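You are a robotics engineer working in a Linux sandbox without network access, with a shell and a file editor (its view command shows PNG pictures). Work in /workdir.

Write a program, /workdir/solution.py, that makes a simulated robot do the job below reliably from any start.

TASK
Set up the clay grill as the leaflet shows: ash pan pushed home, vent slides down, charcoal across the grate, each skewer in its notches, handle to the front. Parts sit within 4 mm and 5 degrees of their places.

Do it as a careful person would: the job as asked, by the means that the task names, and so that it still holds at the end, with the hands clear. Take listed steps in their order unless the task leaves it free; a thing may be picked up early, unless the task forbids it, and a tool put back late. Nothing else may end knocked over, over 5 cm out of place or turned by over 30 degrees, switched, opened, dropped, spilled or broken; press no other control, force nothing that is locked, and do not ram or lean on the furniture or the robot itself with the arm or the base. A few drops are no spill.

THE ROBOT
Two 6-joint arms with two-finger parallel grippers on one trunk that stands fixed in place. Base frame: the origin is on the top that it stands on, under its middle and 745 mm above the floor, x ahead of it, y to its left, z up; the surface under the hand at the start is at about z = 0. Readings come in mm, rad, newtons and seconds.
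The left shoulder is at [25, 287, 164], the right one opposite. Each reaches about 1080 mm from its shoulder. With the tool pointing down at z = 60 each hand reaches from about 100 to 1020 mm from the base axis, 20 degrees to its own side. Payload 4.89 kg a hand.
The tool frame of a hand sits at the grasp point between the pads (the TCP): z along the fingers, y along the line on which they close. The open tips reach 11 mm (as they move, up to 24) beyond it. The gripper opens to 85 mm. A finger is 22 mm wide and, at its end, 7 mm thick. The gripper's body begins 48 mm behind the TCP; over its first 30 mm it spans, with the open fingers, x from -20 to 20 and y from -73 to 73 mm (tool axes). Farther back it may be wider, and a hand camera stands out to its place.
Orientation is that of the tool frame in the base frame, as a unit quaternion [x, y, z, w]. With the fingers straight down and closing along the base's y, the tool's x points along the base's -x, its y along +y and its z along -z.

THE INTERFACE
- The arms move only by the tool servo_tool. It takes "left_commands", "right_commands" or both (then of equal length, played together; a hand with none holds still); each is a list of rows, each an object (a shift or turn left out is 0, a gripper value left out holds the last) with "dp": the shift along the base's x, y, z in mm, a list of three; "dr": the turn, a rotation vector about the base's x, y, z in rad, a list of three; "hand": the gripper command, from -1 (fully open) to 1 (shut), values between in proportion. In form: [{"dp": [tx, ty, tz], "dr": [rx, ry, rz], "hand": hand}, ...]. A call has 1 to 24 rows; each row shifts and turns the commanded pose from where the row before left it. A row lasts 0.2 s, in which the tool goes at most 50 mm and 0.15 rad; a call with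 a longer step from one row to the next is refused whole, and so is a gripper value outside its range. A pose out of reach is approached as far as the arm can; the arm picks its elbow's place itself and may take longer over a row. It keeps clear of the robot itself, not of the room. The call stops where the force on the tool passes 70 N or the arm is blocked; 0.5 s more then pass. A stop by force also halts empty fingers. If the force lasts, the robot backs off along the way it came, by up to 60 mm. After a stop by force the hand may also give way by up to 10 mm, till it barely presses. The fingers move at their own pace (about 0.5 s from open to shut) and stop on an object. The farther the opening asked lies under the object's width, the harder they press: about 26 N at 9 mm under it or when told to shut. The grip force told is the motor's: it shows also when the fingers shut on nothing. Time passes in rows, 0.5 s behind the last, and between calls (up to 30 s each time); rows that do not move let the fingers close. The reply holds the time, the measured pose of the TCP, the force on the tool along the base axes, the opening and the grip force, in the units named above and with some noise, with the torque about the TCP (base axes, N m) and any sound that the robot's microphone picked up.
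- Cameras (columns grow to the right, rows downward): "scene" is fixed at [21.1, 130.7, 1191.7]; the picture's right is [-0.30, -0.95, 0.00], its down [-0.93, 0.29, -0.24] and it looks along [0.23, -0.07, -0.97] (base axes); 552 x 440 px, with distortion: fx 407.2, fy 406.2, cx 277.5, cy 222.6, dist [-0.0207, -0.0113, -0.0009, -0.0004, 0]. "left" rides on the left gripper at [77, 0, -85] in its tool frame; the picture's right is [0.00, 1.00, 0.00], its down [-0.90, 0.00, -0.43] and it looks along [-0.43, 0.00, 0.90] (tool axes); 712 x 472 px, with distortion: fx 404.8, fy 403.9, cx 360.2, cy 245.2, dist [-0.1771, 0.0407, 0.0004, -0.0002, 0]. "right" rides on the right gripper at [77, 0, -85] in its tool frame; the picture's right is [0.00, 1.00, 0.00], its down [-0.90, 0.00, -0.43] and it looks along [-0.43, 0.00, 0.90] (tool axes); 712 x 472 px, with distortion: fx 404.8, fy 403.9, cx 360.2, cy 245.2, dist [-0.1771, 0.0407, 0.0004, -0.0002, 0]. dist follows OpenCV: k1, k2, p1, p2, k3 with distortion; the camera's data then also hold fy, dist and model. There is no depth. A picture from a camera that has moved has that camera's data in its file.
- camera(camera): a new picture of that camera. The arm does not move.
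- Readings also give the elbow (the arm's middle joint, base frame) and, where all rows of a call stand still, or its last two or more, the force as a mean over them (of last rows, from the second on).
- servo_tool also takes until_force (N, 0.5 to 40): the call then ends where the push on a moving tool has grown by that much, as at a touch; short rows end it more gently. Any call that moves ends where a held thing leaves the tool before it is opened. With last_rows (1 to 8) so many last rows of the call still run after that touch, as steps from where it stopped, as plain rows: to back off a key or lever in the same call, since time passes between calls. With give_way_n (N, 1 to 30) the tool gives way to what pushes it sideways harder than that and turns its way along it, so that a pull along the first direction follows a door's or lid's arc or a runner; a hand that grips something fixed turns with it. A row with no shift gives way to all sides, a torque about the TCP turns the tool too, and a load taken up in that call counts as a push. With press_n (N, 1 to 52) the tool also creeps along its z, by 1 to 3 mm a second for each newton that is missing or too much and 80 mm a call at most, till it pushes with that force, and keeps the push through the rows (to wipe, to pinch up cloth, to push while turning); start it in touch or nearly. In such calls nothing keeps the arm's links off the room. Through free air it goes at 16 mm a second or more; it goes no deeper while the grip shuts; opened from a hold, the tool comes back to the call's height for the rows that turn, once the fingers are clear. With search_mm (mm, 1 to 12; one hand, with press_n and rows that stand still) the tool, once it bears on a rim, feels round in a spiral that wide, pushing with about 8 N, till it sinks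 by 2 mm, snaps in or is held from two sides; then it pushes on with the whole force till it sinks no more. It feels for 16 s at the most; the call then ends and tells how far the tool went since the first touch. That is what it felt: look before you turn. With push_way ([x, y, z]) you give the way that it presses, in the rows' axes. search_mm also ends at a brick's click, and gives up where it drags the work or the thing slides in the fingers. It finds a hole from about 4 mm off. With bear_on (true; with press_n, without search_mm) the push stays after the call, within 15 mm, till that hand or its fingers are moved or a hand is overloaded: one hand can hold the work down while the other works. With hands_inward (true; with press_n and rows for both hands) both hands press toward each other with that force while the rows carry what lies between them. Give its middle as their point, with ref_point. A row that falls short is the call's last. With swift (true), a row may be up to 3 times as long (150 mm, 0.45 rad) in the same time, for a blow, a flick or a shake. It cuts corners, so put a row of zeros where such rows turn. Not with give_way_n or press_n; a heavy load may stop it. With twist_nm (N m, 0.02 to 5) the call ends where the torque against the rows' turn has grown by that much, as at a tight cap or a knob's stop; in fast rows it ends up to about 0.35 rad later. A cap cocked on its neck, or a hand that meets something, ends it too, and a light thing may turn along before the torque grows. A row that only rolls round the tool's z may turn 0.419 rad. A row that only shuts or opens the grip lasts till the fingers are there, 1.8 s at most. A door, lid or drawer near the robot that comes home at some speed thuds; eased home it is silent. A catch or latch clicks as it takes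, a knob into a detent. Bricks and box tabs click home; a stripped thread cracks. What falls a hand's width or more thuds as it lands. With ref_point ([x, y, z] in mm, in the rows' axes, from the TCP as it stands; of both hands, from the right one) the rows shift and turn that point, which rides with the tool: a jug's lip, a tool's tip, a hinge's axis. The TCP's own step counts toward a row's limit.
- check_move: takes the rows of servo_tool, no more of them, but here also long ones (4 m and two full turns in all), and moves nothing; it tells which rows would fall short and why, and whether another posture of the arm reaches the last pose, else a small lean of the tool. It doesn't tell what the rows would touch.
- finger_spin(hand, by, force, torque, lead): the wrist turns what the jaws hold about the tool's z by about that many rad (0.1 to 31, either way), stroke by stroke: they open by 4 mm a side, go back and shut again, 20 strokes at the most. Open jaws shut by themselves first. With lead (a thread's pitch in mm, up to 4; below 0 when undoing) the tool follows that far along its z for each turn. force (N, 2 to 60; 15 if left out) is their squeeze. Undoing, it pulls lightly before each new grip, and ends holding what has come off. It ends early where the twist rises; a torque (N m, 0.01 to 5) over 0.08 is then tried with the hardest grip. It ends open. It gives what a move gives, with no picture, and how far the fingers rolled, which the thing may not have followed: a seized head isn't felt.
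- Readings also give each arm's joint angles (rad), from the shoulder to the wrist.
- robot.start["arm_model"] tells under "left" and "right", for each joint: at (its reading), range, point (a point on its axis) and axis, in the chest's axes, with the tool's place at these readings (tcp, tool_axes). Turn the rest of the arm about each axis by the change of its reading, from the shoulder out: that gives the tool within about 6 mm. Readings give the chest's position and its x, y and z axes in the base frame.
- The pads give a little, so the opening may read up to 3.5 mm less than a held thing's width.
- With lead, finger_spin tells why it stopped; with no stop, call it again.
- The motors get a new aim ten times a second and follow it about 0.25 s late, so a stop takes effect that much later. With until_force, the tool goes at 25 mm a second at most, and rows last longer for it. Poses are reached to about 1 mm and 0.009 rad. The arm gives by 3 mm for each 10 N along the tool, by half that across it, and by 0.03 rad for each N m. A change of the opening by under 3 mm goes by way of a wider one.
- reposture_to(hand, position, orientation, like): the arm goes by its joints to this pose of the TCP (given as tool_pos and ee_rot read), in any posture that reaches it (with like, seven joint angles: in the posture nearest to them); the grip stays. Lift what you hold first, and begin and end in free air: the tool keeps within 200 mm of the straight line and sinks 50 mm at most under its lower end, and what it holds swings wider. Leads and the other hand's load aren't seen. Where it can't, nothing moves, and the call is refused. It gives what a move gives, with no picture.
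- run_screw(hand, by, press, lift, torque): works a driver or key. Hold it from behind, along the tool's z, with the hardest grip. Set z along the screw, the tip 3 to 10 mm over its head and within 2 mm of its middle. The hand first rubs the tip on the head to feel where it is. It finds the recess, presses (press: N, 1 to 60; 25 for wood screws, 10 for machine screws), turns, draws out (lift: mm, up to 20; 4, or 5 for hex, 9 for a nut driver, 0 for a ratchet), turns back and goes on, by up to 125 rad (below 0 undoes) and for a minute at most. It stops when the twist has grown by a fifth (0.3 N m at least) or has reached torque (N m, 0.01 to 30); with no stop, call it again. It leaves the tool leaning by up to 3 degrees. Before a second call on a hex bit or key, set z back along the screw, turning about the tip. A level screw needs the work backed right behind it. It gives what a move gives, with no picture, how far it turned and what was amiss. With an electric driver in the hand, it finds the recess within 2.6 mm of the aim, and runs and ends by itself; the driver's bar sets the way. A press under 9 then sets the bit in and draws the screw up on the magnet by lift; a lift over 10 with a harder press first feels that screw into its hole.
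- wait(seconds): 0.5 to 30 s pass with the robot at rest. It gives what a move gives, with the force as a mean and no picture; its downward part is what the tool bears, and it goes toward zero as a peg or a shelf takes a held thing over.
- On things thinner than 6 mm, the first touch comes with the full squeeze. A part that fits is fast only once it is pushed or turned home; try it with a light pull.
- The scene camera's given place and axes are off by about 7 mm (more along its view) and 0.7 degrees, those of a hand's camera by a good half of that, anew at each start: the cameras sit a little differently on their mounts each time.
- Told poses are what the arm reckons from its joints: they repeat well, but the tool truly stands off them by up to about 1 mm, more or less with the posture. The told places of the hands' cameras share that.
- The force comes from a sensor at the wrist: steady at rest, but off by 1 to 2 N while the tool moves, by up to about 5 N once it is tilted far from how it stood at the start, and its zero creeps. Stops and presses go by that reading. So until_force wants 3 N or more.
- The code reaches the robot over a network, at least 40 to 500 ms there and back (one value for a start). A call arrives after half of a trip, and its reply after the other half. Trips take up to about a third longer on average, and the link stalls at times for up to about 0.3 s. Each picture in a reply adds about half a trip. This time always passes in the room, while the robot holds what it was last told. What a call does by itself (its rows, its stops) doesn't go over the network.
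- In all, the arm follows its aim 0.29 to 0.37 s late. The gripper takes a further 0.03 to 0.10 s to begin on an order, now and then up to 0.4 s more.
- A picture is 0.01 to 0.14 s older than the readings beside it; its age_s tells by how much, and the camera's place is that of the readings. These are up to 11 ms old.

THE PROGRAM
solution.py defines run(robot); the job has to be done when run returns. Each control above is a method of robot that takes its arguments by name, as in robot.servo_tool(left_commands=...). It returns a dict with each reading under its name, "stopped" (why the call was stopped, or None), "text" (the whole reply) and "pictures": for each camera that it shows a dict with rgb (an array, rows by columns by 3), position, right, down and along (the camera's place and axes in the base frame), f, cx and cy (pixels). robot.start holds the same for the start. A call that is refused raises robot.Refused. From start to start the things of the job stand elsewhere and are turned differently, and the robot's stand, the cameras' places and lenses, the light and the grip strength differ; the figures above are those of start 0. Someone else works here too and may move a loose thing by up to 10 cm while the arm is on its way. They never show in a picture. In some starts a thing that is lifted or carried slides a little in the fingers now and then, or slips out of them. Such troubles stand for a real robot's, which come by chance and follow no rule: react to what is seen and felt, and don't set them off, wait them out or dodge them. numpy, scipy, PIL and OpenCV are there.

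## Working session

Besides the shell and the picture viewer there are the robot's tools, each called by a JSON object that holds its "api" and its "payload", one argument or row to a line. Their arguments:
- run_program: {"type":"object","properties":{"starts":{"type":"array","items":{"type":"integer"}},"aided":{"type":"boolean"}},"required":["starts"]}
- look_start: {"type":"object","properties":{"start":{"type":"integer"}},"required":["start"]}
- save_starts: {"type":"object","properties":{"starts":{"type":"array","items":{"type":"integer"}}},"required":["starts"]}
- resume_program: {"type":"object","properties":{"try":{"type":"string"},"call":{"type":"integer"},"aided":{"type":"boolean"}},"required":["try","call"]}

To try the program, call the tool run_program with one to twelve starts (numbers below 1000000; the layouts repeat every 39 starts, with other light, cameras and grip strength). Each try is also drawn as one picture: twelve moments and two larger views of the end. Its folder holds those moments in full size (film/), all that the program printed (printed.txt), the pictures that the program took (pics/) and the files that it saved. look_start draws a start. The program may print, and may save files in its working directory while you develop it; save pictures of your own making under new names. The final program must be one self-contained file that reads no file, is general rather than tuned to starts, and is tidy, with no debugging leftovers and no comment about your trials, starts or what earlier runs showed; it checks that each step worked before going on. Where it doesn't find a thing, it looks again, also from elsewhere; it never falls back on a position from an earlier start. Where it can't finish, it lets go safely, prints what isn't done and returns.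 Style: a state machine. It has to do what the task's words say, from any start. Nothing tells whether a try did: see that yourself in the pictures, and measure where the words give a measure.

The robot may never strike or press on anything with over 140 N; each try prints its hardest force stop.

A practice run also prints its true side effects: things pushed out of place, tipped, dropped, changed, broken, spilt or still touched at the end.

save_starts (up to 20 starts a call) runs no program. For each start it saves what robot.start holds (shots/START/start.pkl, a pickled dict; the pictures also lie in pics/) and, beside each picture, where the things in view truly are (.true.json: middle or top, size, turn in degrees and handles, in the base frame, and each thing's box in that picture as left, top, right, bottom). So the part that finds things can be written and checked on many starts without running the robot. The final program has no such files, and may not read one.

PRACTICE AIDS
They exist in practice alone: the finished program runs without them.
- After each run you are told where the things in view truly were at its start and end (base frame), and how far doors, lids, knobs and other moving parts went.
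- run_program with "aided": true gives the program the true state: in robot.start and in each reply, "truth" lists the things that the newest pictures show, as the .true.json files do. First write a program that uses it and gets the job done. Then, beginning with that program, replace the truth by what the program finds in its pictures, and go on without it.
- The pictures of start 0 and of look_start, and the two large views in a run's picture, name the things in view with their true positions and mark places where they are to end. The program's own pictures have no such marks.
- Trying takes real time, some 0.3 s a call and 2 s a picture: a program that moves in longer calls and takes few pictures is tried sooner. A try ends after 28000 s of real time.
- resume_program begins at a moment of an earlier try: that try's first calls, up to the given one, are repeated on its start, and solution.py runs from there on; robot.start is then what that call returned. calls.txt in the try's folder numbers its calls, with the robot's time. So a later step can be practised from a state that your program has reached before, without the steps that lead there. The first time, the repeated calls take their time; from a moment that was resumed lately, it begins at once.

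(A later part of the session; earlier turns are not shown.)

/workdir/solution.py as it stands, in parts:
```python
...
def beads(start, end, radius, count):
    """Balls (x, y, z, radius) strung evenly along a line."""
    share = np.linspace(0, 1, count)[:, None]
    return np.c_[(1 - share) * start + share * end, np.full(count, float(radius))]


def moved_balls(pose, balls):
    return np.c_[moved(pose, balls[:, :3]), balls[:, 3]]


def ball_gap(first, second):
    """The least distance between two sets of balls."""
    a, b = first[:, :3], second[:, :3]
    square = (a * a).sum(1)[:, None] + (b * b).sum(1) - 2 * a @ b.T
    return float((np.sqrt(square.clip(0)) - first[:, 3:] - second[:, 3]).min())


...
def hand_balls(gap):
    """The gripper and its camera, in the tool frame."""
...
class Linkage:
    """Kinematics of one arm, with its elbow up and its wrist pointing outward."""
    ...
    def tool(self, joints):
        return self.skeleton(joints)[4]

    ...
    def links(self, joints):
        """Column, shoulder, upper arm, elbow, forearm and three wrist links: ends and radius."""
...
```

```bash
cd /workdir; cat dev/base.py; cat dev/lay.py; cat dev/fitlib.py; cat dev/dims.py
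```

```text
import math, pickle
import numpy as np, cv2
from scipy.spatial.transform import Rotation as Rot

def Rz(a): return Rot.from_rotvec([0,0,a]).as_matrix()
DOWN=np.diag([-1.,1.,-1.])
CAMP=np.array([77.,0,-85.]); CAMA=np.array([-0.4283,0,0.9036])
def cam_pose(pos,target,up=(0,0,1)):
    """tool pose such that the camera at pos looks at target; picture-down as near `up` as possible"""
    pos=np.array(pos,float); a=np.array(target,float)-pos; a/=np.linalg.norm(a)
    d=np.array(up,float); d-=a*(d@a); d/=np.linalg.norm(d)
    r=np.cross(d,a)
    C=np.c_[r,d,a]
    Ct=np.c_[[0,1,0],[-0.9036,0,-0.4283],CAMA]
    R=Rot.from_matrix(C@Ct.T).as_matrix()
    return pos-R@CAMP,R
class Bot:
    def __init__(s,robot):
        s.r=robot; s.last=robot.start; s.n=0; s.log=[]
    def pose(s,h):
        return np.array(s.last[h+'_tool_pos'],float),Rot.from_quat(s.last[h+'_ee_rot']).as_matrix()
    def rows(s,p0,R0,p1,R1,v=45,w=0.14,hand=None):
        dp=np.array(p1)-p0; dr=Rot.from_matrix(R1@R0.T).as_rotvec()
        n=max(1,math.ceil(np.linalg.norm(dp)/v),math.ceil(np.linalg.norm(dr)/w))
        out=[{'dp':(dp/n).tolist(),'dr':(dr/n).tolist()} for _ in range(n)]
        if hand is not None:
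            for o in out:o['hand']=hand
        return out
    def servo(s,h,rows,**k):
        for i in range(0,len(rows),24):
            s.last=s.r.servo_tool(**{h+'_commands':rows[i:i+24]},**k)
            if s.last['stopped']:
                print('STOP',s.last['stopped']); break
        return s.last
    def move(s,h,p,R=None,v=45,w=0.14,hand=None,**k):
        p0,R0=s.pose(h)
        if R is None:R=R0
        r=s.servo(h,s.rows(p0,R0,p,R,v,w,hand),**k)
        p1,R1=s.pose(h)
        print(h,'to',np.round(p,1),'err',np.round(p1-p,1),np.round(Rot.from_matrix(R1@R.T).as_rotvec(),3),'t',r['time'],'F',r[h+'_wrist_force'],'pics',list(r.get('pictures',{})))
        return r
    def snap(s,c,name):
        r=s.r.camera(camera=c)
        p=r['pictures'][c]
        pickle.dump({'pic':p,'truth':r.get('truth'),'state':{k:v for k,v in s.last.items() if k not in('pictures',)}},open(name+'.pkl','wb'))
        cv2.imwrite(name+'.png',p['rgb'][:,:,::-1])
        return r
import json,glob,collections,pickle
import numpy as np
rows=collections.defaultdict(list)
for s in range(39):
    seen={}
    for c in ['scene','left','right']:
        for t in json.load(open(f'shots/{s}/pics/000_{c}.true.json'))['things']:
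            seen[(t['name'],tuple(t['centre']))]=t
    for t in seen.values(): rows[t['name']].append((s,t['centre'],t['yaw'],t['size'],t['tilt'],t['foot_top_z']))
for k,v in rows.items():
    print(k,len(v), collections.Counter(tuple(x[3]) for x in v))
    print('   ',' | '.join(f"{x[0]}:{x[1][0]:.0f},{x[1][1]:.0f},{x[1][2]:.0f} y{x[2]:.0f}" for x in v))
"""dev only: parametric wire models fitted to pictures"""
import pickle,glob,numpy as np,cv2
from scipy.spatial.transform import Rotation as Rot
from scipy.spatial import ConvexHull
from scipy.optimize import least_squares
np.set_printoptions(precision=2,suppress=True,linewidth=170)
def T(p=(0,0,0),r=(0,0,0)):
    M=np.eye(4);M[:3,:3]=Rot.from_rotvec(r).as_matrix();M[:3,3]=p;return M
def ap(M,P): return P@M[:3,:3].T+M[:3,3]
_s=0.4302;_c=np.sqrt(1-_s*_s)
MOUNT=np.eye(4);MOUNT[:3,:3]=np.c_[[0,1,0],[-_c,0,-_s],[-_s,0,_c]];MOUNT[:3,3]=[76.7,0,-84.4]
def proj(P):
    x=P[:,0]/P[:,2];y=P[:,1]/P[:,2];r=x*x+y*y
    k=1-0.1771*r+0.0407*r*r;p1,p2=0.0004,-0.0002
    return np.c_[404.8*(x*k+2*p1*x*y+p2*(r+2*x*x))+360.2,403.9*(y*k+p1*(r+2*y*y)+2*p2*x*y)+245.2]
class V:
    def __init__(s,f,hand):
        d=pickle.load(open(f,'rb'));p=d['pic'];s.name=f.split('/')[-1][:-4];s.hand=hand;s.rgb=p['rgb']
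        C=Rot.from_matrix(np.c_[p['right'],p['down'],p['along']]).as_matrix()
        s.tool=np.eye(4);s.tool[:3,:3]=C@MOUNT[:3,:3].T;s.tool[:3,3]=d['state'][hand+'_tool_pos']
        s.told=np.array(p['position']);s.gap=d['state'][hand+'_finger_gap']
        f=np.log(cv2.GaussianBlur(s.rgb.astype(np.float32),(0,0),0.7)+12)
        s.F=np.dstack([f.mean(2),1.5*(f[...,0]-f[...,2]),1.5*(f[...,1]-0.5*(f[...,0]+f[...,2]))])
def box(x0,x1,y0,y1,z0,z1): return np.array([[x,y,z] for x in(x0,x1) for y in(y0,y1) for z in(z0,z1)],float)
def rect(x0,x1,y0,y1,z): return loop([[x0,y0,z],[x1,y0,z],[x1,y1,z],[x0,y1,z]])
def loop(P): return [(P[i],P[(i+1)%len(P)]) for i in range(len(P))]
def hidden(P,eye,solids):
    out=np.zeros(len(P),bool);D=eye-P;L=np.linalg.norm(D,axis=1);D=D/L[:,None]
    for S in solids:
        E=ConvexHull(S).equations
        a=P@E[:,:3].T+E[:,3]+0.15;b=D@E[:,:3].T
        t=-a/np.where(abs(b)<1e-9,1e-9,b)
        lo=np.where(b<0,t,0).max(1).clip(0);hi=np.where(b>=0,t,1e9).min(1)
        out|=(hi>lo)&(lo<L)
    return out
def finger_mask(uv):
    u,v=uv.T;u=abs(u-363)
    return (v>308)&(u>135)&((u<250)|(v>400))
def samples(edges,counts):
    E=np.array(edges,float)
    i=np.repeat(np.arange(len(E)),counts);t=np.concatenate([(np.arange(c)+1)/(c+1) for c in counts])
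    d=E[i,1]-E[i,0]
    return E[i,0]+d*t[:,None],d/np.linalg.norm(d,axis=1)[:,None],i
def seek(v,uv,tn,reach):
    n=np.c_[-tn[:,1],tn[:,0]];o=np.arange(-reach-1,reach+1.01,0.25)
    pr=0
    for k in(-3,-1.5,0,1.5,3):
        q=(uv[:,None]+n[:,None]*o[None,:,None]+k*tn[:,None]).astype(np.float32)
        pr=pr+cv2.remap(v.F,q[...,0],q[...,1],cv2.INTER_CUBIC)/5
    g=np.linalg.norm(pr[:,6:]-pr[:,:-6],axis=2);o=o[3:-3]
    pk=np.zeros_like(g,bool);pk[:,1:-1]=(g[:,1:-1]>g[:,:-2])&(g[:,1:-1]>=g[:,2:])
    sc=np.where(pk&(g>0.035),np.sqrt(g)*np.exp(-0.5*(o/(0.7*reach))**2),0)
    j=sc.argmax(1);ok=sc.max(1)>0
    return uv+n*o[j][:,None],n,ok,g[np.arange(len(g)),j]
def fit(views,models,par,free,reaches=(8,5,3,2,2),step=3,nofinger=()):
    """models: list of (fn(par)->(pose or 'tool',edges,solids), view filter)"""
    par=dict(par);keys=list(free)
    def cam(v,p):
        M=v.tool@MOUNT@T([p.get(v.hand+k,0) for k in 'xyz'],[p.get(v.hand+k,0)/300 for k in 'abc'])
        M[:3,3]+=[p.get(v.name+k,0) for k in 'xyz'];M[2,3]+=p.get(v.hand+'dz',0)
        return M
    p0=dict(par)
    for reach in reaches:
        obs=[]
        built=[fn(par) for fn,_ in models]
        for mi,(fn,flt) in enumerate(models):
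            M,edges,solids=built[mi]
            cn=[max(1,int(np.linalg.norm(np.subtract(*e))/(step if not isinstance(M,str) else 1.5))) for e in edges]
            P,D,ei=samples(edges,cn)
            for v in views:
                if not flt(v): continue
                C=cam(v,par);Mw=v.tool if isinstance(M,str) else M
                A=np.linalg.inv(C)@Mw;Pc=ap(A,P)
                ok=(Pc[:,2]>30)&(Pc[:,2]<480)&(np.hypot(Pc[:,0],Pc[:,1])<1.3*Pc[:,2])
                uv=proj(Pc);ok&=(uv>8).all(1)&(uv<[704,464]).all(1)
                if not isinstance(M,str):
                    if v.name not in nofinger: ok&=~finger_mask(uv)
                    ws=[ap(b[0],s) for b in built if not isinstance(b[0],str) for s in b[2]]
                    if ok.any(): ok[ok]&=~hidden(ap(Mw,P[ok]),C[:3,3],ws)
                if ok.sum()<3: continue
                tn=proj(ap(A,P[ok]+D[ok]))-uv[ok];tn/=np.linalg.norm(tn,axis=1)[:,None]
                q,n,good,g=seek(v,uv[ok],tn,reach)
                idx=np.flatnonzero(ok)[good]
                obs.append((mi,v,cn,idx,q[good],n[good],np.minimum(g[good]/0.15,1)))
        def res(x,parts=False):
            p=dict(par);p.update(zip(keys,x));bs=[fn(p) for fn,_ in models];pts={};cams={};out=[]
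            for mi,v,cn,idx,q,n,w in obs:
                if mi not in pts: pts[mi]=samples(bs[mi][1],cn)[0]
                if v.name not in cams: cams[v.name]=np.linalg.inv(cam(v,p))
                Mw=v.tool if isinstance(bs[mi][0],str) else bs[mi][0]
                out.append(((proj(ap(cams[v.name]@Mw,pts[mi][idx]))-q)*n).sum(1)*w)
            if parts: return out
            return np.concatenate(out+[[(x[i]-p0.get(k,0))/free[k]*0.7 for i,k in enumerate(keys)]])
        x=np.array([par.get(k,0) for k in keys],float)
        for it in range(3):
            r=res(x);J=np.array([(res(x+0.01*e)-r)/0.01 for e in np.eye(len(x))]).T
            dx=np.zeros(len(x))
            for k in range(8):
                w=1/(1+((r+J@dx)/(0.25*reach))**2);w[-len(x):]=1
                dx=-np.linalg.solve(J.T@(J*w[:,None]),J.T@(w*r))
            x+=dx
            if abs(dx).max()<0.3: break
        par.update(zip(keys,x))
    print('median residual',np.median(abs(res(x))),len(r))
    return par,cam
def overlay(v,models,par,cam,sc=2,crop=None,gamma=0.6):
    im=(255*(v.rgb[:,:,::-1]/255.)**gamma).astype(np.uint8);im=cv2.resize(im,None,fx=sc,fy=sc,interpolation=cv2.INTER_CUBIC)
    built=[fn(par) for fn,_ in models];ws=[ap(b[0],s) for b in built if not isinstance(b[0],str) for s in b[2]]
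    for M,edges,solids in built:
        cn=[max(1,int(np.linalg.norm(np.subtract(*e))/1.5)) for e in edges];P=samples(edges,cn)[0]
        C=cam(v,par);W=ap(v.tool if isinstance(M,str) else M,P);Pc=ap(np.linalg.inv(C),W)
        ok=(Pc[:,2]>20)&(np.hypot(Pc[:,0],Pc[:,1])<1.4*Pc[:,2])
        if not isinstance(M,str): ok&=~hidden(W,C[:3,3],ws)
        for u in (proj(Pc[ok])+0.5)*sc-0.5: cv2.circle(im,(int(round(u[0])),int(round(u[1]))),1 if sc>2.5 else 0,(0,0,255),-1)
    im=im[::-1,::-1]
    if crop: im=im[int(crop[1]*sc):int(crop[3]*sc),int(crop[0]*sc):int(crop[2]*sc)]
    return im.copy()
from fitlib import *
def P(p,k): return T([p[k+'x'],p[k+'y'],p.get(k+'z',0)],[0,0,np.radians(p[k+'t'])])
def grill_top(p):
    a,b,c,d=p['gL'],p['gW'],p['gl'],p['gw']
    return P(p,'g'),rect(-a,a,-b,b,115)+rect(-c,c,-d,d,115),[box(-a,a,-b,-d,4,115),box(-a,a,d,b,4,115),box(-a,-c,-b,b,4,115),box(c,a,-b,b,4,115)]
def grate(p):
    a,b,h=p['fL'],p['fW'],p['fh'];e=rect(-a,a,-b,b,h);s=[box(-a,a,-b,b,0,h)]
    for x in (0,p['s1'],-p['s1'],p['s2'],-p['s2'],p['s3'],-p['s3'],p['s4'],-p['s4']): e+=rect(x-p['sw'],x+p['sw'],-p['sl'],p['sl'],h)
    for k in(1,-1):
        s.append(box(k*p['r0'],k*p['r1'],-p['rl'],p['rl'],h,22));e+=rect(k*p['r0'],k*p['r1'],-p['rl'],p['rl'],22)
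    return P(p,'f'),e,s
def bar(k):
    def f(p):
        a,b,n,w=p['bL'],p['bW'],p['bn'],p['bw'];xs=[-a,-n-w,-n+w,-w,w,n-w,n+w,a];e=[]
        for i in range(4): e+=rect(xs[2*i],xs[2*i+1],-b,b,p['bh'])
        return P(p,k),e,[]
    return f
def pan(p):
    w,y1,h,t,W,H=p['pw'],p['py1'],p['ph'],p['pth'],p['pW'],p['pH'];y0=p['py0'];yf=p['pyf']
    e=[([-w,y0,h],[-w,y1,h]),([-w,y1,h],[w,y1,h]),([w,y1,h],[w,y0,h])]+rect(-W,W,yf,y0,H)+rect(-p['kw'],p['kw'],-72,yf,p['kh'])
    return P(p,'p'),e,[box(-w,w,y0,y1,0,h),box(-W,W,yf,y0,0,H),box(-p['kw'],p['kw'],-72,yf,0,p['kh'])]
def slide(k):
    def f(p):
        w,x1=p['vw'],p['vx1']
        return P(p,k),rect(-15,x1,-w,w,p['vh'])+rect(x1,p['vx2'],-p['tw'],p['tw'],p['th']),[box(-15,x1,-w,w,0,p['vh']),box(x1,p['vx2'],-p['tw'],p['tw'],0,p['th'])]
    return f
def rim(p):
    a,b,c,d,h,l=p['mL'],p['mW'],p['ml'],p['mw'],p['mh'],p['mb']
    return P(p,'m'),rect(-a,a,-b,b,h)+rect(-c,c,-d,d,h)+rect(-a,a,-b,b,l),[box(-a,a,-b,-d,8,h),box(-a,a,d,b,8,h),box(-a,-c,-b,b,8,h),box(c,a,-b,b,8,h),box(-a,a,b-2,b,l,h),box(-a,a,-b,2-b,l,h),box(-a,2-a,-b,b,l,h),box(a-2,a,-b,b,l,h)]
par=dict(gx=467,gy=40,gt=-95,gL=125,gW=67.5,gl=108,gw=50.5,fx=272,fy=331,ft=-109,fL=105,fW=48,fh=5,s1=16,s2=46,s3=66,s4=86,sw=3,sl=35,r0=33,r1=37,rl=25,
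 b1x=566,b1y=341,b1t=-91,b2x=672,b2y=-141,b2t=136,bL=123,bW=6,bn=65,bw=7,bh=16,px=300,py=62,pt=-89,pw=73,py1=72,ph=20,pth=2,pW=80,pH=30,py0=-44,pyf=-46,kw=4,kh=26,
 v1x=372,v1y=-150,v1t=-76,v2x=505,v2y=-157,v2t=116,vw=25,vx1=-12.5,vh=44,vx2=15,tw=4,th=36,mx=449,my=367,mt=91,mL=129,mW=71.5,ml=108,mw=50.5,mh=14,mb=0)
views=[V(f,'left' if int(f[-6:-4])<19 else 'right') for f in sorted(glob.glob('../runs/005_start1/*.pkl'),key=lambda s:s[-6:]) if f[-6:-4] not in('08','28')]
al=lambda v:True
models=[(grill_top,al),(grate,al),(bar('b1'),al),(bar('b2'),al),(pan,al),(slide('v1'),al),(slide('v2'),al),(rim,al)]
if __name__=='__main__':
    free={h+k:4 for h in('left','right') for k in 'xyzabc'}
    par,cam=fit(views,models,par,free,reaches=(14,10,6))
    print({k:round(par[k],2) for k in free})
    free.update({k:(0.3 if k[-1] in 'xyt' and len(k)<=3 else 3) for k in par if k not in free})
    par,cam=fit(views,models,par,free,reaches=(6,4,3))
    free.update({v.name+k:0.1 for v in views for k in 'xyz'});free.update(leftdz=1,rightdz=1)
    par,cam=fit(views,models,par,free,reaches=(3,2))
    print({k:round(float(par[k]),1) for k in free if '_' not in k})
    print(np.array([[par[v.name+k] for k in 'xyz'] for v in views]).T)
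    pickle.dump(par,open('par5.pkl','wb'))
    d={v.name:v for v in views}
    ims=[overlay(d[n],models,par,cam,sc=1.5) for n in('rim_01','grate_06','pan_11','slide_20')]
    cv2.imwrite('a.png',np.vstack([np.hstack(ims[:2]),np.hstack(ims[2:])]))
```

```bash
cd /workdir; cat > dev/build.sh <<'E'
#!/bin/bash
# usage: build.sh [extra files]  -> solution.py (and dev/sol.py for offline import)
cd /workdir
cat dev/src/*.py > dev/sol.py
cat dev/src/*.py "$@" > solution.py
python3 -m py_compile solution.py
E
chmod +x dev/build.sh; dev/build.sh; cd dev; cat > t_self.py <<'E'
import pickle,re
from sol import *
st,out=pickle.load(open('../runs/008_start1/chk.pkl','rb'))
K={h:Linkage(st,h) for h in('left','right')}
rows=[]
names=['col','sh','up','elb','fore','w1','w2','w3']
cnt=(4,4,12,4,12,5,4,4)
def parts(k,q):
    P={n:beads(*l,3*c) for n,l,c in zip(names,k.links(q),cnt)}
    P['hand']=moved_balls(k.tool(q),hand_balls(85))
    return P
pairs=[(a,b) for a in('col','sh','up') for b in('w1','w2','w3','hand')]+[('fore','hand'),('fore','w3')]
for h,q0,q,t in out:
    k=K[h]
    m=re.search(r'short: row (\d+)',t)
    for i,bad in ([(int(m.group(1)),1),(int(m.group(1))-1,0)] if m else [(20,0)]):
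        qq=q0+(q-q0)*i/20
        P=parts(k,qq)
        rows.append([bad]+[ball_gap(P[a],P[b]) for a,b in pairs]+list(qq))
R=np.array(rows);np.set_printoptions(precision=1,suppress=True,linewidth=200)
good=R[R[:,0]==0];bad=R[R[:,0]==1]
n=len(pairs)
mins=good[:,1:n+1].min(0)
for p,m,i in zip(pairs,mins,range(n)): print(p,round(m,1),np.sort(good[:,1+i])[:6], (bad[:,1+i]<m).sum())
G=bad[:,1:n+1]
print('worst bad by min gap');
o=np.argsort(-G.min(1))
for i in o[:25]: print(pairs[G[i].argmin()],round(G[i].min(),1),np.round(bad[i,n+1:],2).tolist())
print(np.percentile(good[:,1:n+1].min(1),[0,5,10,25,50]))
E
python3 t_self.py
```

```text
('col', 'w1') 33.4 [33.4 34.8 35.3 35.4 35.4 38.5] 10
('col', 'w2') 83.2 [83.2 83.4 83.9 84.2 84.9 85.3] 7
('col', 'w3') 96.9 [ 96.9 100.8 104.2 105.2 106.  107.1] 5
('col', 'hand') 21.5 [21.5 26.5 27.2 27.6 28.  30.2] 3
('sh', 'w1') 49.8 [49.8 50.8 51.4 52.  53.6 54.4] 5
('sh', 'w2') 41.1 [41.1 43.5 43.7 44.9 45.2 46.8] 3
('sh', 'w3') 60.3 [60.3 65.6 66.3 67.5 71.9 73.8] 7
('sh', 'hand') 6.6 [ 6.6  9.5 10.1 10.3 11.9 15.1] 15
('up', 'w1') 48.4 [48.4 49.4 49.9 50.4 51.9 52.6] 5
('up', 'w2') 39.1 [39.1 39.2 40.2 40.7 41.6 42.7] 5
('up', 'w3') 70.3 [70.3 75.6 77.5 79.7 82.  83.8] 6
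('up', 'hand') 32.2 [32.2 32.5 33.6 33.8 34.2 34.8] 58
('fore', 'hand') 43.4 [43.4 45.3 48.  51.8 54.2 57.3] 0
('fore', 'w3') 57.7 [57.7 60.4 62.  62.9 63.5 63.6] 0
worst bad by min gap
('sh', 'hand') 48.8 [-1.21, -0.97, 2.38, 1.41, 1.57, -2.29]
('sh', 'hand') 41.8 [-1.34, -1.02, 2.38, 1.36, 1.57, -2.48]
('sh', 'hand') 39.6 [-1.17, -1.02, 2.57, 1.48, 1.08, 1.79]
('sh', 'hand') 32.3 [-1.13, -0.99, 2.4, 1.41, 1.57, 1.44]
('col', 'w1') 30.9 [-0.98, -0.45, 2.79, 2.34, 1.57, -1.64]
('sh', 'hand') 30.8 [-1.1, -1.03, 2.42, 1.39, 1.57, -0.75]
('col', 'w1') 29.6 [0.33, -0.94, 2.78, 2.32, 2.06, 1.4]
('col', 'w1') 29.5 [-1.23, -0.82, 2.78, 1.96, 1.57, 2.3]
('col', 'w1') 28.3 [0.05, -0.85, 2.78, 2.36, 1.67, 2.65]
('col', 'w1') 25.7 [-1.38, -0.62, 2.79, 2.18, 1.57, -1.21]
('sh', 'hand') 25.7 [0.48, -0.93, 2.75, 1.82, 1.57, -2.69]
('sh', 'hand') 25.3 [-2.11, -0.87, 2.45, 1.4, 1.37, 0.6]
('sh', 'hand') 24.7 [0.45, -1.0, 2.45, 1.45, 1.57, 1.33]
('sh', 'hand') 24.5 [-1.7, -0.89, 2.79, 1.9, 1.57, -2.77]
('sh', 'hand') 24.1 [-0.91, -0.64, 2.74, 1.87, 1.6, 2.18]
('sh', 'hand') 24.0 [-0.38, -0.92, 2.55, 1.63, 1.57, 1.97]
('sh', 'hand') 22.3 [-1.23, -0.9, 2.59, 1.69, 1.57, -1.66]
('sh', 'hand') 22.2 [-0.64, -0.49, 2.7, 1.83, 1.66, -1.27]
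('sh', 'hand') 21.2 [-2.2, -1.07, 2.53, 1.46, 1.57, 2.57]
('sh', 'hand') 21.2 [-0.3, -0.97, 2.55, 1.57, 1.69, 2.29]
('sh', 'hand') 20.9 [-2.0, -1.03, 2.42, 1.38, 1.57, 1.73]
('sh', 'hand') 20.9 [-0.18, -0.63, 2.37, 1.3, 1.57, 1.88]
('sh', 'hand') 20.8 [-0.7, -1.01, 2.49, 1.48, 1.57, -2.12]
('sh', 'hand') 20.2 [-1.76, -0.83, 2.29, 1.06, 1.54, -1.87]
('sh', 'hand') 20.1 [-0.75, -1.02, 2.45, 1.43, 1.57, 1.4]
[ 6.6 24.  27.7 37.8 66.6]
```

```bash
cd /workdir/dev; cat >> t_self.py <<'E'
def g(A,names): return A[:,[1+pairs.index(p) for p in names]].min(1)
for mu,ms,mw in [(34,15,35),(36,20,36),(40,20,36),(34,34,35),(36,36,36),(40,40,40)]:
    f=lambda A:(g(A,[('up','hand')])>mu)&(g(A,[('sh','hand'),('col','hand')])>ms)&(g(A,[p for p in pairs if p[1][0]=='w' and p[0]!='fore'])>mw)
    print(mu,ms,mw,'bad passing',f(bad).sum(),'of',len(bad),'good refused',(~f(good)).sum(),'of',len(good))
print(np.sort(g(bad,[('up','hand')])))
E
python3 t_self.py | tail -12; python3 lay.py | cut -c1-1100
```

```text
('sh', 'hand') 20.2 [-1.76, -0.83, 2.29, 1.06, 1.54, -1.87]
('sh', 'hand') 20.1 [-0.75, -1.02, 2.45, 1.43, 1.57, 1.4]
[ 6.6 24.  27.7 37.8 66.6]
34 15 35 bad passing 17 of 88 good refused 10 of 440
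36 20 36 bad passing 9 of 88 good refused 22 of 440
40 20 36 bad passing 5 of 88 good refused 36 of 440
34 34 35 bad passing 3 of 88 good refused 91 of 440
36 36 36 bad passing 3 of 88 good refused 104 of 440
40 40 40 bad passing 2 of 88 good refused 121 of 440
[ 14.   14.3  14.9  15.9  16.   16.1  17.7  17.8  18.3  18.4  18.9  20.4  21.   21.5  21.6  21.6  22.   22.2  23.2  23.3  23.6  23.8  24.   24.2  24.2  24.4  24.8  25.7  26.8  26.8  26.9  26.9  27.1
  27.3  27.7  27.7  27.8  28.2  28.4  28.5  28.6  28.8  29.3  29.4  29.9  30.   30.3  30.5  30.7  30.8  30.9  31.   31.2  31.4  31.4  31.4  31.8  32.1  32.2  32.3  32.4  34.2  34.4  34.5  34.6  35.1
  35.2  35.6  36.   36.3  36.6  36.7  36.8  36.8  42.3  43.8  45.2  47.5  50.8  57.7  60.4  62.3  64.4  65.1  82.6  85.7 100.5 103.9]Traceback (most recent call last):
  File "/workdir/dev/lay.py", line 7, in <module>
    for t in json.load(open(f'shots/{s}/pics/000_{c}.true.json'))['things']:
                       ~~~~^^^^^^^^^^^^^^^^^^^^^^^^^^^^^^^^^^^^^
FileNotFoundError: [Errno 2] No such file or directory: 'shots/0/pics/000_scene.true.json'
```

```bash
cd /workdir; python3 dev/lay.py | cut -c1-2600
```

```text
clay grill 39 Counter({(266.0, 135.0, 115.0): 39})
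    0:445,-33,58 y81 | 1:467,40,58 y-95 | 2:466,23,58 y-97 | 3:445,-158,58 y-87 | 4:460,30,58 y-87 | 5:477,42,58 y-90 | 6:410,-70,58 y-90 | 7:448,25,58 y-90 | 8:457,32,58 y-91 | 9:463,-75,58 y-92 | 10:490,5,58 y-97 | 11:460,30,58 y-90 | 12:485,50,58 y-88 | 13:475,33,58 y-93 | 14:442,-261,58 y-88 | 15:419,96,58 y-90 | 16:497,-58,58 y-86 | 17:460,30,58 y-90 | 18:503,34,58 y-96 | 19:479,33,58 y71 | 20:484,49,58 y-87 | 21:487,45,58 y-96 | 22:416,87,58 y-91 | 23:452,-38,58 y-92 | 24:463,69,58 y-89 | 25:504,28,58 y-93 | 26:460,-69,58 y-88 | 27:469,43,58 y-82 | 28:484,82,58 y-83 | 29:480,-286,58 y-89 | 30:458,-91,58 y-89 | 31:455,23,58 y-87 | 32:460,-70,58 y-90 | 33:473,37,58 y-88 | 34:475,-260,58 y-92 | 35:450,14,58 y-92 | 36:489,32,58 y-93 | 37:450,19,58 y-88 | 38:470,-285,58 y90
ash pan 39 Counter({(160.0, 144.0, 30.0): 39})
    0:262,-55,15 y-90 | 1:300,62,15 y-89 | 2:278,35,15 y-93 | 3:236,-131,15 y17 | 4:275,78,15 y-80 | 5:303,18,15 y-176 | 6:220,-19,15 y84 | 7:260,48,15 y-62 | 8:265,53,15 y-101 | 9:251,-63,15 y-70 | 10:300,61,15 y-93 | 11:271,80,15 y161 | 12:279,20,15 y91 | 13:270,49,15 y-84 | 14:253,-249,15 y-110 | 15:243,118,15 y-84 | 16:273,-42,15 y-94 | 17:248,64,15 y74 | 18:268,47,15 y-107 | 19:261,6,15 y-93 | 20:280,83,15 y72 | 21:294,30,15 y-101 | 22:230,74,15 y-91 | 23:282,-3,15 y-94 | 24:265,128,15 y-109 | 25:304,22,15 y-118 | 26:269,-39,15 y-19 | 27:267,19,15 y-85 | 28:258,122,15 y-59 | 29:273,-270,15 y-104 | 30:277,-57,15 y-91 | 31:265,22,15 y-91 | 32:246,-47,15 y77 | 33:288,24,15 y-14 | 34:251,-240,15 y-67 | 35:252,64,15 y-82 | 36:290,103,15 y136 | 37:239,123,15 y170 | 38:266,-208,15 y-62
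fire grate 39 Counter({(210.0, 96.0, 22.0): 39})
    0:204,316,11 y-94 | 1:272,331,11 y-109 | 2:253,283,11 y-118 | 3:179,98,11 y-111 | 4:213,316,11 y-118 | 5:283,392,11 y102 | 6:155,223,11 y-112 | 7:209,284,11 y99 | 8:213,296,11 y-110 | 9:205,207,11 y-57 | 10:266,280,11 y-77 | 11:195,327,11 y-88 | 12:284,379,11 y-92 | 13:218,288,11 y-116 | 14:183,13,11 y-77 | 15:245,368,11 y-94 | 16:232,292,11 y76 | 17:235,323,11 y-68 | 18:215,311,11 y-85 | 19:209,259,11 y-118 | 20:221,321,11 y-106 | 21:241,253,11 y-109 | 22:212,429,11 y-97 | 23:269,384,11 y80 | 24:267,363,11 y-87 | 25:275,256,11 y-105 | 26:180,201,11 y-115 | 27:182,242,11 y-106 | 28:258,397,11 y-65 | 29:256,-44,11 y-102 | 30:152,155,11 y-104 | 31:169,262,11 y-79 | 32:183,232,11 y-70 | 33:274,318,11 y-105 | 34:248,34,11 y-70 | 35:184,288,11 y-96 | 36:241,353,11 y-80 | 37:209,335,11 y94 | 38:188,46,11 y-64
charcoal log 108 Counter({(41.0, 84.0, 36.0): 108})
    0:112,114,18 y-3 | 0:104,-136,18 y-131 | 0:195,-212,18 y-174 | 1:242,-293,18 y156 | 1:179,118,18 y-170 | 1:256,-444,18 y36 | 2:241,-413,18 y-29 | 2:230,-139,18 y-177 | 3:264,-442,18 y14 | 3:217,-331,18 y-41 | 4:122,-106,18 y65 | 4:297,-88,18 y-84 | 4:207,-254,18 y72 | 5:283,-177,18 y39 | 5:195,-290,18 y112 | 5:277,-405,18 y79 | 6:187,-215,18 y-18 | 7:192,-144,18 y-97 | 7:301,-162,18 y97 | 7:203,-273,18 y53 | 8:235,-151,18 y58 | 8:201,-307,18 y-84 | 9:279,-266,18 y-20 | 9:156,-257,18 y-55 | 9:203,-402,18 y54 | 10:266,-85,18 y-104 | 10:280,-166,18 y-80 | 10:260,-285,18 y-155 | 11:222,-113,18 y70 | 11:265,-262,18 y119 | 11:195,-381,18 y150 | 12:57,-154,18 y-25 | 12:191,-132,18 y-50 | 12:184,-252,18 y-127 | 13:291,-102,18 y-24 | 13:362,-264,18 y-118 | 13:238,-369,18 y106 | 14:267,-413,18 y-111 | 14:179,-537,18 y98 | 14:327,-595,18 y154 | 15:256,-13,18 y-91 | 15:150,-62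,18 y167 | 15:197,-166,18 y129 | 16:180,-181,18 y119 | 16:171,-266,18 y-100 | 16:197,-363,18 y-90 | 17:228,-132,18 y-178 | 17:343,-392,18 y134 | 17:107,-206,18 y-134 | 18:349,-111,18 y-56 | 18:90,-59,18 y17 | 18:245,-339,18 y171 | 19:222,-183,18 y-61 | 19:65,-232,18 y-38 | 20:239,-197,18 y18 | 20:109,-294,18 y-135 | 20:403,-459,18 y174 | 21:223,-347,18 y74 | 22:193,238,18 y-129 | 22:48,-207,18 y-175 | 22:126,-143,18 y2 | 23:279,-145,18 y-57 | 23:169,-221,18 y173 | 23:263,-389,18 y-84 | 24:230,-58,18 y-108 | 24:172,-147,18 y120 | 24:175,-327,18 y-94 | 25:240,-133,18 y-89 | 25:475,-460,18 y105 | 25:258,-418,18 y169 | 26:293,-224,18 y13 | 26:207,-387,18 y39 | 26:204,-273,18 y138 | 27:306,-128,18 y-3 | 27:226,-201,18 y-145 | 27:202,-343,18 y-56 | 28:133,-66,18 y-163 | 28:220,-195,18 y-103 | 28:257,-50,18 y69 | 29:242,-431,18 y-157 | 29:124,-540,18 y134 | 29:204,-678,18 y-89 | 30:257,-216,18 y94 | 30:266,-321,18 y-124 | 30:243,-527,18 y69 | 31:306,-123,18 y99 | 31:170,-186,18 y-102 | 31:273,-405,18 y-57 | 32:284,-548,18 y0 | 32:658,-141,18 y145 | 32:250,-327,18 y123 | 33:274,-112,18 y-85 | 33:274,-211,18 y154 | 33:298,-333,18 y134 | 34:216,-405,18 y-8 | 34:161,-550,18 y-171 | 34:153,-675,18 y50 | 35:157,-147,18 y98 | 35:284,-104,18 y-97 | 35:265,-438,18 y-34 | 36:574,-166,18 y88 | 36:308,-83,18 y8 | 36:271,-312,18 y-33 | 37:296,-43,18 y146 | 37:131,-126,18 y173 | 38:200,-682,18 y64 | 38:292,-595,18 y-91 | 38:255,-497,18 y21
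vent slide 78 Counter({(30.0, 50.0, 44.0): 78})
    0:335,-239,22 y-97 | 0:434,-221,22 y110 | 1:372,-150,22 y-76 | 1:505,-157,22 y116 | 2:343,-201,22 y-104 | 2:447,-148,22 y88 | 3:315,-283,22 y-85 | 3:485,-360,22 y108 | 4:317,-193,22 y-95 | 4:470,-188,22 y113 | 5:387,-151,22 y-122 | 5:550,-133,22 y179 | 6:331,-265,22 y-54 | 6:434,-266,22 y87 | 7:385,-174,22 y164 | 7:517,-159,22 y82 | 8:337,-123,22 y-51 | 8:417,-144,22 y-179 | 9:358,-268,22 y3 | 9:489,-246,22 y77 | 10:380,-184,22 y174 | 10:477,-177,22 y76 | 11:331,-123,22 y-69 | 11:459,-172,22 y152 | 12:299,-114,22 y128 | 12:397,-183,22 y-165 | 13:372,-140,22 y-101 | 13:539,-183,22 y-155 | 14:341,-496,22 y-125 | 14:432,-461,22 y114 | 15:325,-142,22 y-94 | 15:487,-116,22 y100 | 16:277,-232,22 y-66 | 16:527,-278,22 y-5 | 17:381,-186,22 y-75 | 17:455,-160,22 y-146 | 18:252,-93,22 y-99 | 18:442,-172,22 y103 | 19:383,-155,22 y-89 | 19:514,-160,22 y108 | 20:380,-131,22 y128 | 20:505,-165,22 y80 | 21:374,-144,22 y-77 | 21:488,-195,22 y85 | 22:258,-81,22 y28 | 22:445,-124,22 y-58 | 23:327,-231,22 y-57 | 23:434,-215,22 y107 | 24:328,-145,22 y-110 | 24:333,-70,22 y81 | 25:346,-143,22 y-161 | 25:488,-191,22 y112 | 26:369,-251,22 y-94 | 26:500,-273,22 y64 | 27:369,-207,22 y-87 | 27:476,-141,22 y76 | 28:389,-138,22 y-90 | 28:359,-48,22 y93 | 29:330,-447,22 y-60 | 29:432,-477,22 y117 | 30:358,-269,22 y-104 | 30:500,-275,22 y90 | 31:323,-191,22 y-111 | 31:458,-170,22 y179 | 32:358,-274,22 y-107 | 32:475,-306,22 y95 | 33:362,-160,22 y-115 | 33:551,-142,22 y-153 | 34:382,-484,22 y-81 | 34:453,-450,22 y-140 | 35:275,-181,22 y-58 | 35:436,-167,22 y115 | 36:289,-178,22 y-88 | 36:387,-166,22 y109 | 37:280,-172,22 y-71 | 37:473,-165,22 y104 | 38:315,-383,22 y-104 | 38:432,-480,22 y96
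rim frame 39 Counter({(258.0, 143.0, 25.0): 39})
    0:372,269,13 y92 | 1:449,367,13 y91 | 2:437,353,13 y-89 | 3:368,167,13 y-87 | 4:458,378,13 y-90 | 5:444,331,13 y-91 | 6:353,231,13 y-91 | 7:418,367,13 y-75 | 8:442,351,13 y-101 | 9:395,208,13 y-89 | 10:434,347,13 y90 | 11:391,450,13 y-108 | 12:429,339,13 y-92 | 13:420,348,13 y-101 | 14:375,50,13 y-83 | 15:402,423,13 y-87 | 16:427,254,13 y-93 | 17:432,350,13 y-100 | 18:399,327,13 y-84 | 19:422,343,13 y-95 | 20:437,360,13 y-82 | 21:438,340,13 y-91 | 22:384,418,13 y-95 | 23:436,301,13 y-90 | 24:441,423,13 y-83 | 25:446,324,13 y-91 | 26:433,237,13 y-78 | 27:448,363,13 y-94 | 28:445,392,13 y-86 | 29:425,62,13 y-91 | 30:327,217,13 y-93 | 31:416,349,13 y-114 | 32:393,246,13 y-71 | 33:440,356,13 y-92 | 34:439,49,13 y-92 | 35:445,300,13 y-94 | 36:419,365,13 y-98 | 37:449,323,13 y-91 | 38:416,70,13 y-103
notched bar 78 Counter({(246.0, 12.0, 16.0): 78})
    0:518,331,8 y-91 | 0:615,-309,8 y-108 | 1:566,341,8 y-91 | 1:672,-141,8 y136 | 2:561,311,8 y-91 | 2:645,-186,8 y-175 | 3:522,151,8 y-88 | 3:670,-415,8 y-128 | 4:557,330,8 y-90 | 4:606,-159,8 y-68 | 5:557,330,8 y-90 | 5:610,-131,8 y-91 | 6:480,285,8 y-99 | 6:557,-200,8 y104 | 7:554,353,8 y-89 | 7:677,-218,8 y-50 | 8:563,326,8 y-88 | 8:645,-237,8 y100 | 9:561,137,8 y-89 | 9:628,-211,8 y78 | 10:553,322,8 y-99 | 10:655,-338,8 y-61 | 11:568,260,8 y84 | 11:605,-108,8 y-114 | 12:543,349,8 y-96 | 12:615,-206,8 y79 | 13:552,326,8 y-85 | 13:681,-77,8 y126 | 14:500,68,8 y-86 | 14:620,-393,8 y-70 | 15:507,380,8 y-90 | 15:610,-102,8 y69 | 16:554,260,8 y-101 | 16:660,-302,8 y60 | 17:573,366,8 y-85 | 17:651,-130,8 y144 | 18:564,356,8 y-84 | 18:720,-314,8 y101 | 19:565,369,8 y-97 | 19:664,-206,8 y-110 | 20:573,350,8 y-89 | 20:697,-165,8 y88 | 21:551,359,8 y-82 | 21:650,-302,8 y105 | 22:503,370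,8 y-89 | 22:698,-184,8 y88 | 23:568,255,8 y-86 | 23:635,-165,8 y-110 | 24:556,355,8 y-91 | 24:599,-73,8 y72 | 25:563,338,8 y-85 | 25:653,-276,8 y-39 | 26:555,309,8 y92 | 26:630,-197,8 y-95 | 27:561,379,8 y-92 | 27:683,-229,8 y43 | 28:562,373,8 y-88 | 28:671,-143,8 y-62 | 29:551,143,8 y90 | 29:666,-385,8 y-73 | 30:454,248,8 y-97 | 30:655,-353,8 y-120 | 31:557,330,8 y-90 | 31:611,-218,8 y61 | 32:560,78,8 y-91 | 32:670,-348,8 y-107 | 33:552,320,8 y-86 | 33:654,-74,8 y94 | 34:541,39,8 y-93 | 34:586,-466,8 y97 | 35:557,330,8 y-90 | 35:564,-114,8 y-91 | 36:548,372,8 y-94 | 36:718,-108,8 y-110 | 37:552,325,8 y-93 | 37:647,-134,8 y98 | 38:546,-10,8 y-87 | 38:611,-609,8 y81
dumpling skewer 39 Counter({(26.0, 177.0, 26.0): 39})
    0:318,-376,18 y-86 | 1:444,-303,18 y-95 | 2:461,-336,18 y-102 | 3:428,-547,18 y-72 | 4:413,-349,18 y-72 | 5:443,-330,18 y-85 | 6:439,-440,18 y-101 | 7:425,-315,18 y-90 | 8:425,-305,18 y-91 | 9:427,-434,18 y-92 | 10:444,-314,18 y-91 | 11:425,-315,18 y-90 | 12:374,-350,18 y-77 | 13:546,-339,18 y-91 | 14:495,-629,18 y-94 | 15:395,-308,18 y-86 | 16:440,-451,18 y-88 | 17:534,-352,18 y-104 | 18:468,-354,18 y76 | 19:425,-315,18 y-90 | 20:425,-315,18 y-90 | 21:464,-358,18 y-88 | 22:365,-264,18 y-88 | 23:426,-365,18 y-90 | 24:396,-305,18 y-62 | 25:426,-315,18 y-90 | 26:433,-423,18 y-90 | 27:410,-336,18 y-84 | 28:452,-263,18 y-89 | 29:422,-609,18 y-85 | 30:442,-431,18 y-109 | 31:425,-315,18 y-90 | 32:453,-463,18 y-98 | 33:476,-313,18 y-83 | 34:424,-657,18 y-85 | 35:439,-304,18 y-90 | 36:485,-353,18 y-99 | 37:386,-315,18 y-102 | 38:450,-604,18 y-88
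leek skewer 39 Counter({(22.0, 177.0, 22.0): 39})
    0:341,-484,12 y-119 | 1:439,-354,16 y-95 | 2:463,-444,12 y129 | 3:444,-596,16 y-72 | 4:429,-398,16 y-72 | 5:447,-381,16 y-85 | 6:429,-491,16 y-101 | 7:425,-367,16 y-90 | 8:424,-357,16 y-91 | 9:424,-486,16 y-92 | 10:460,-446,11 y113 | 11:425,-367,16 y-90 | 12:386,-401,16 y-77 | 13:530,-404,16 y-88 | 14:491,-681,16 y-94 | 15:399,-360,16 y-86 | 16:443,-503,16 y-88 | 17:521,-402,16 y-104 | 18:437,-399,16 y-104 | 19:529,-468,11 y85 | 20:425,-367,16 y-90 | 21:466,-410,16 y-88 | 22:370,-395,11 y56 | 23:441,-498,11 y42 | 24:415,-363,16 y-72 | 25:440,-368,16 y-96 | 26:434,-475,16 y-90 | 27:415,-387,16 y-84 | 28:473,-385,12 y157 | 29:438,-712,12 y-134 | 30:425,-481,16 y-109 | 31:441,-440,11 y106 | 32:445,-514,16 y-98 | 33:483,-365,16 y-83 | 34:429,-709,16 y-85 | 35:394,-451,11 y2 | 36:476,-404,16 y-99 | 37:373,-422,12 y109 | 38:425,-768,11 y-60
meatball skewer 39 Counter({(26.0, 177.0, 26.0): 39})
    0:315,-324,18 y-86 | 1:449,-251,18 y-95 | 2:472,-286,18 y-102 | 3:412,-497,18 y-72 | 4:397,-299,18 y-72 | 5:439,-278,18 y-85 | 6:449,-389,18 y-101 | 7:425,-263,18 y-90 | 8:426,-253,18 y-91 | 9:429,-382,18 y-92 | 10:445,-262,18 y-91 | 11:425,-263,18 y-90 | 12:397,-279,18 y116 | 13:548,-287,18 y-91 | 14:498,-577,18 y-94 | 15:392,-256,18 y-86 | 16:438,-399,18 y-88 | 17:547,-301,18 y-104 | 18:462,-298,18 y-104 | 19:425,-263,18 y-90 | 20:425,-263,18 y-90 | 21:461,-306,18 y-88 | 22:363,-212,18 y-88 | 23:426,-313,18 y-90 | 24:372,-259,18 y-62 | 25:426,-263,18 y-90 | 26:433,-371,18 y-90 | 27:404,-284,18 y-84 | 28:451,-211,18 y-89 | 29:417,-557,18 y-85 | 30:459,-382,18 y-109 | 31:425,-263,18 y-90 | 32:460,-411,18 y-98 | 33:470,-261,18 y-83 | 34:420,-606,18 y-85 | 35:438,-252,18 y-90 | 36:493,-302,18 y-99 | 37:397,-264,18 y-102 | 38:448,-552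,18 y-88
leaflet 38 Counter({(420.0, 193.0, 265.0): 38})
    0:649,230,133 y-90 | 1:690,276,133 y-89 | 2:694,302,133 y-89 | 3:691,53,133 y-88 | 4:683,242,133 y-92 | 5:683,258,133 y-92 | 6:638,200,133 y-91 | 7:691,314,133 y-92 | 8:692,311,133 y-92 | 9:688,147,133 y-89 | 10:691,273,133 y-90 | 11:699,280,133 y-90 | 12:678,242,133 y-90 | 13:692,281,133 y-92 | 14:676,-14,133 y-90 | 15:642,327,133 y-90 | 16:697,108,133 y-90 | 17:699,282,133 y-90 | 18:699,280,133 y-90 | 19:699,280,133 y-90 | 20:699,280,133 y-90 | 21:688,255,133 y-90 | 22:626,286,133 y-90 | 23:696,250,133 y-89 | 24:691,343,133 y-91 | 25:699,280,133 y-90 | 26:692,174,133 y-90 | 27:695,336,133 y-91 | 28:691,318,133 y-91 | 29:699,-20,133 y-90 | 30:681,165,133 y-90 | 31:687,306,133 y-92 | 33:695,294,133 y-90 | 34:692,8,133 y-92 | 35:675,253,133 y-90 | 36:679,290,133 y-89 | 37:687,303,133 y-92 | 38:690,7,133 y-92
square dish 37 Counter({(165.0, 185.0, 11.0): 37})
    0:319,-376,6 y-86 | 1:446,-303,6 y-95 | 2:462,-337,6 y-102 | 3:429,-546,6 y-72 | 4:415,-348,6 y-72 | 5:444,-330,6 y-85 | 6:440,-440,6 y-101 | 7:427,-315,6 y-90 | 8:426,-305,6 y-91 | 9:428,-434,6 y-92 | 10:446,-314,6 y-91 | 11:427,-315,6 y-90 | 12:376,-350,6 y-77 | 13:548,-339,6 y-91 | 14:496,-629,6 y-94 | 15:397,-308,6 y-86 | 16:442,-451,6 y-88 | 17:535,-352,6 y-104 | 18:451,-349,6 y-104 | 19:427,-315,6 y-90 | 20:427,-315,6 y-90 | 21:465,-358,6 y-88 | 22:366,-264,6 y-88 | 23:427,-365,6 y-90 | 24:398,-304,6 y-62 | 25:427,-315,6 y-90 | 26:435,-423,6 y-90 | 27:411,-335,6 y-84 | 28:453,-263,6 y-89 | 30:443,-432,6 y-109 | 31:427,-315,6 y-90 | 32:454,-463,6 y-98 | 33:478,-313,6 y-83 | 35:440,-304,6 y-90 | 36:486,-353,6 y-99 | 37:387,-315,6 y-102 | 38:451,-604,6 y-88
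```

```bash
cd /workdir; ls runs/005_start1 runs/006_start1 runs/007_start1 | head -150; cat dev/grid.py
```

```text
runs/005_start1:
bar_25.pkl
bar_25.png
bar_26.pkl
bar_26.png
calls.txt
film
film.png
grate_06.pkl
grate_06.png
grate_07.pkl
grate_07.png
grate_08.pkl
grate_08.png
grill_12.pkl
grill_12.png
grill_13.pkl
grill_13.png
grill_14.pkl
grill_14.png
grill_15.pkl
grill_15.png
log_27.pkl
log_27.png
log_28.pkl
log_28.png
pan_09.pkl
pan_09.png
pan_10.pkl
pan_10.png
pan_11.pkl
pan_11.png
pics
printed.txt
rim_00.pkl
rim_00.png
rim_01.pkl
rim_01.png
rim_02.pkl
rim_02.png
rim_03.pkl
rim_03.png
rimc_04.pkl
rimc_04.png
rimc_05.pkl
rimc_05.png
skew_22.pkl
skew_22.png
skew_23.pkl
skew_23.png
skew_24.pkl
skew_24.png
slide_19.pkl
slide_19.png
slide_20.pkl
slide_20.png
slide_21.pkl
slide_21.png
solution.py
vent_16.pkl
vent_16.png
vent_17.pkl
vent_17.png
vent_18.pkl
vent_18.png

runs/006_start1:
calls.txt
film
film.png
gap_18.pkl
gap_18.png
gap_19.pkl
gap_19.png
gap_20.pkl
gap_20.png
gap_21.pkl
gap_21.png
gap_22.pkl
gap_22.png
gap_23.pkl
gap_23.png
gap_24.pkl
gap_24.png
gap_25.pkl
gap_25.png
hand_90.pkl
hand_90.png
hand_91.pkl
hand_91.png
hand_92.pkl
hand_92.png
hand_93.pkl
hand_93.png
in_07.pkl
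in_07.png
in_08.pkl
in_08.png
in_09.pkl
in_09.png
leaf_15.pkl
leaf_15.png
leaf_16.pkl
leaf_16.png
leaf_17.pkl
leaf_17.png
pics
pock_10.pkl
pock_10.png
pock_11.pkl
pock_11.png
pock_12.pkl
pock_12.png
pock_13.pkl
pock_13.png
pock_14.pkl
pock_14.png
printed.txt
rail_00.pkl
rail_00.png
rail_01.pkl
rail_01.png
rail_02.pkl
rail_02.png
rail_03.pkl
rail_03.png
slot_04.pkl
slot_04.png
slot_05.pkl
slot_05.png
slot_06.pkl
slot_06.png
solution.py

runs/007_start1:
ash_0.pkl
ash_0.png
ash_1.pkl
ash_1.png
calls.txt
char_0.pkl
char_0.png
char_1.pkl
char_1.png
clay_0.pkl
clay_0.png
clay_1.pkl
clay_1.png
film
film.png
import cv2,numpy as np,sys
# grid.py out cols scale files...
out,cols,sc=sys.argv[1],int(sys.argv[2]),float(sys.argv[3])
ims=[]
for f in sys.argv[4:]:
    im=cv2.imread(f)
    im=(255*(im/255.)**0.7).astype(np.uint8)
    if im.shape[1]==712: im=im[::-1,::-1].copy()
    im=cv2.resize(im,(int(712*sc),int(472*sc)),interpolation=cv2.INTER_CUBIC if sc>1 else cv2.INTER_AREA)
    cv2.putText(im,f.split('/')[-1][:-4],(5,im.shape[0]-8),0,0.6,(0,255,255),1)
    ims.append(im)
while len(ims)%cols: ims.append(ims[0]*0)
cv2.imwrite(out,np.vstack([np.hstack(ims[i:i+cols]) for i in range(0,len(ims),cols)]))
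```

```bash
cd /workdir; python3 dev/grid.py dev/a.png 3 0.8 runs/005_start1/{rim_01,grate_06,pan_11,slide_20,skew_22,log_27,grill_13,bar_25,vent_17}.png; ls runs/007_start1/*.png; python3 dev/grid.py dev/b.png 3 0.8 runs/007_start1/*_1.png runs/006_start1/{slot_05,rail_01}.png
```

```text
runs/007_start1/ash_0.png
runs/007_start1/ash_1.png
runs/007_start1/char_0.png
runs/007_start1/char_1.png
runs/007_start1/clay_0.png
runs/007_start1/clay_1.png
runs/007_start1/film.png
runs/007_start1/fire-b_0.png
runs/007_start1/fire-b_1.png
runs/007_start1/fire_0.png
runs/007_start1/fire_1.png
runs/007_start1/meat_0.png
runs/007_start1/meat_1.png
runs/007_start1/notch_0.png
runs/007_start1/notch_1.png
runs/007_start1/rim_0.png
runs/007_start1/rim_1.png
runs/007_start1/vent_0.png
runs/007_start1/vent_1.png
runs/007_start1/x.png
runs/007_start1/y.png
```

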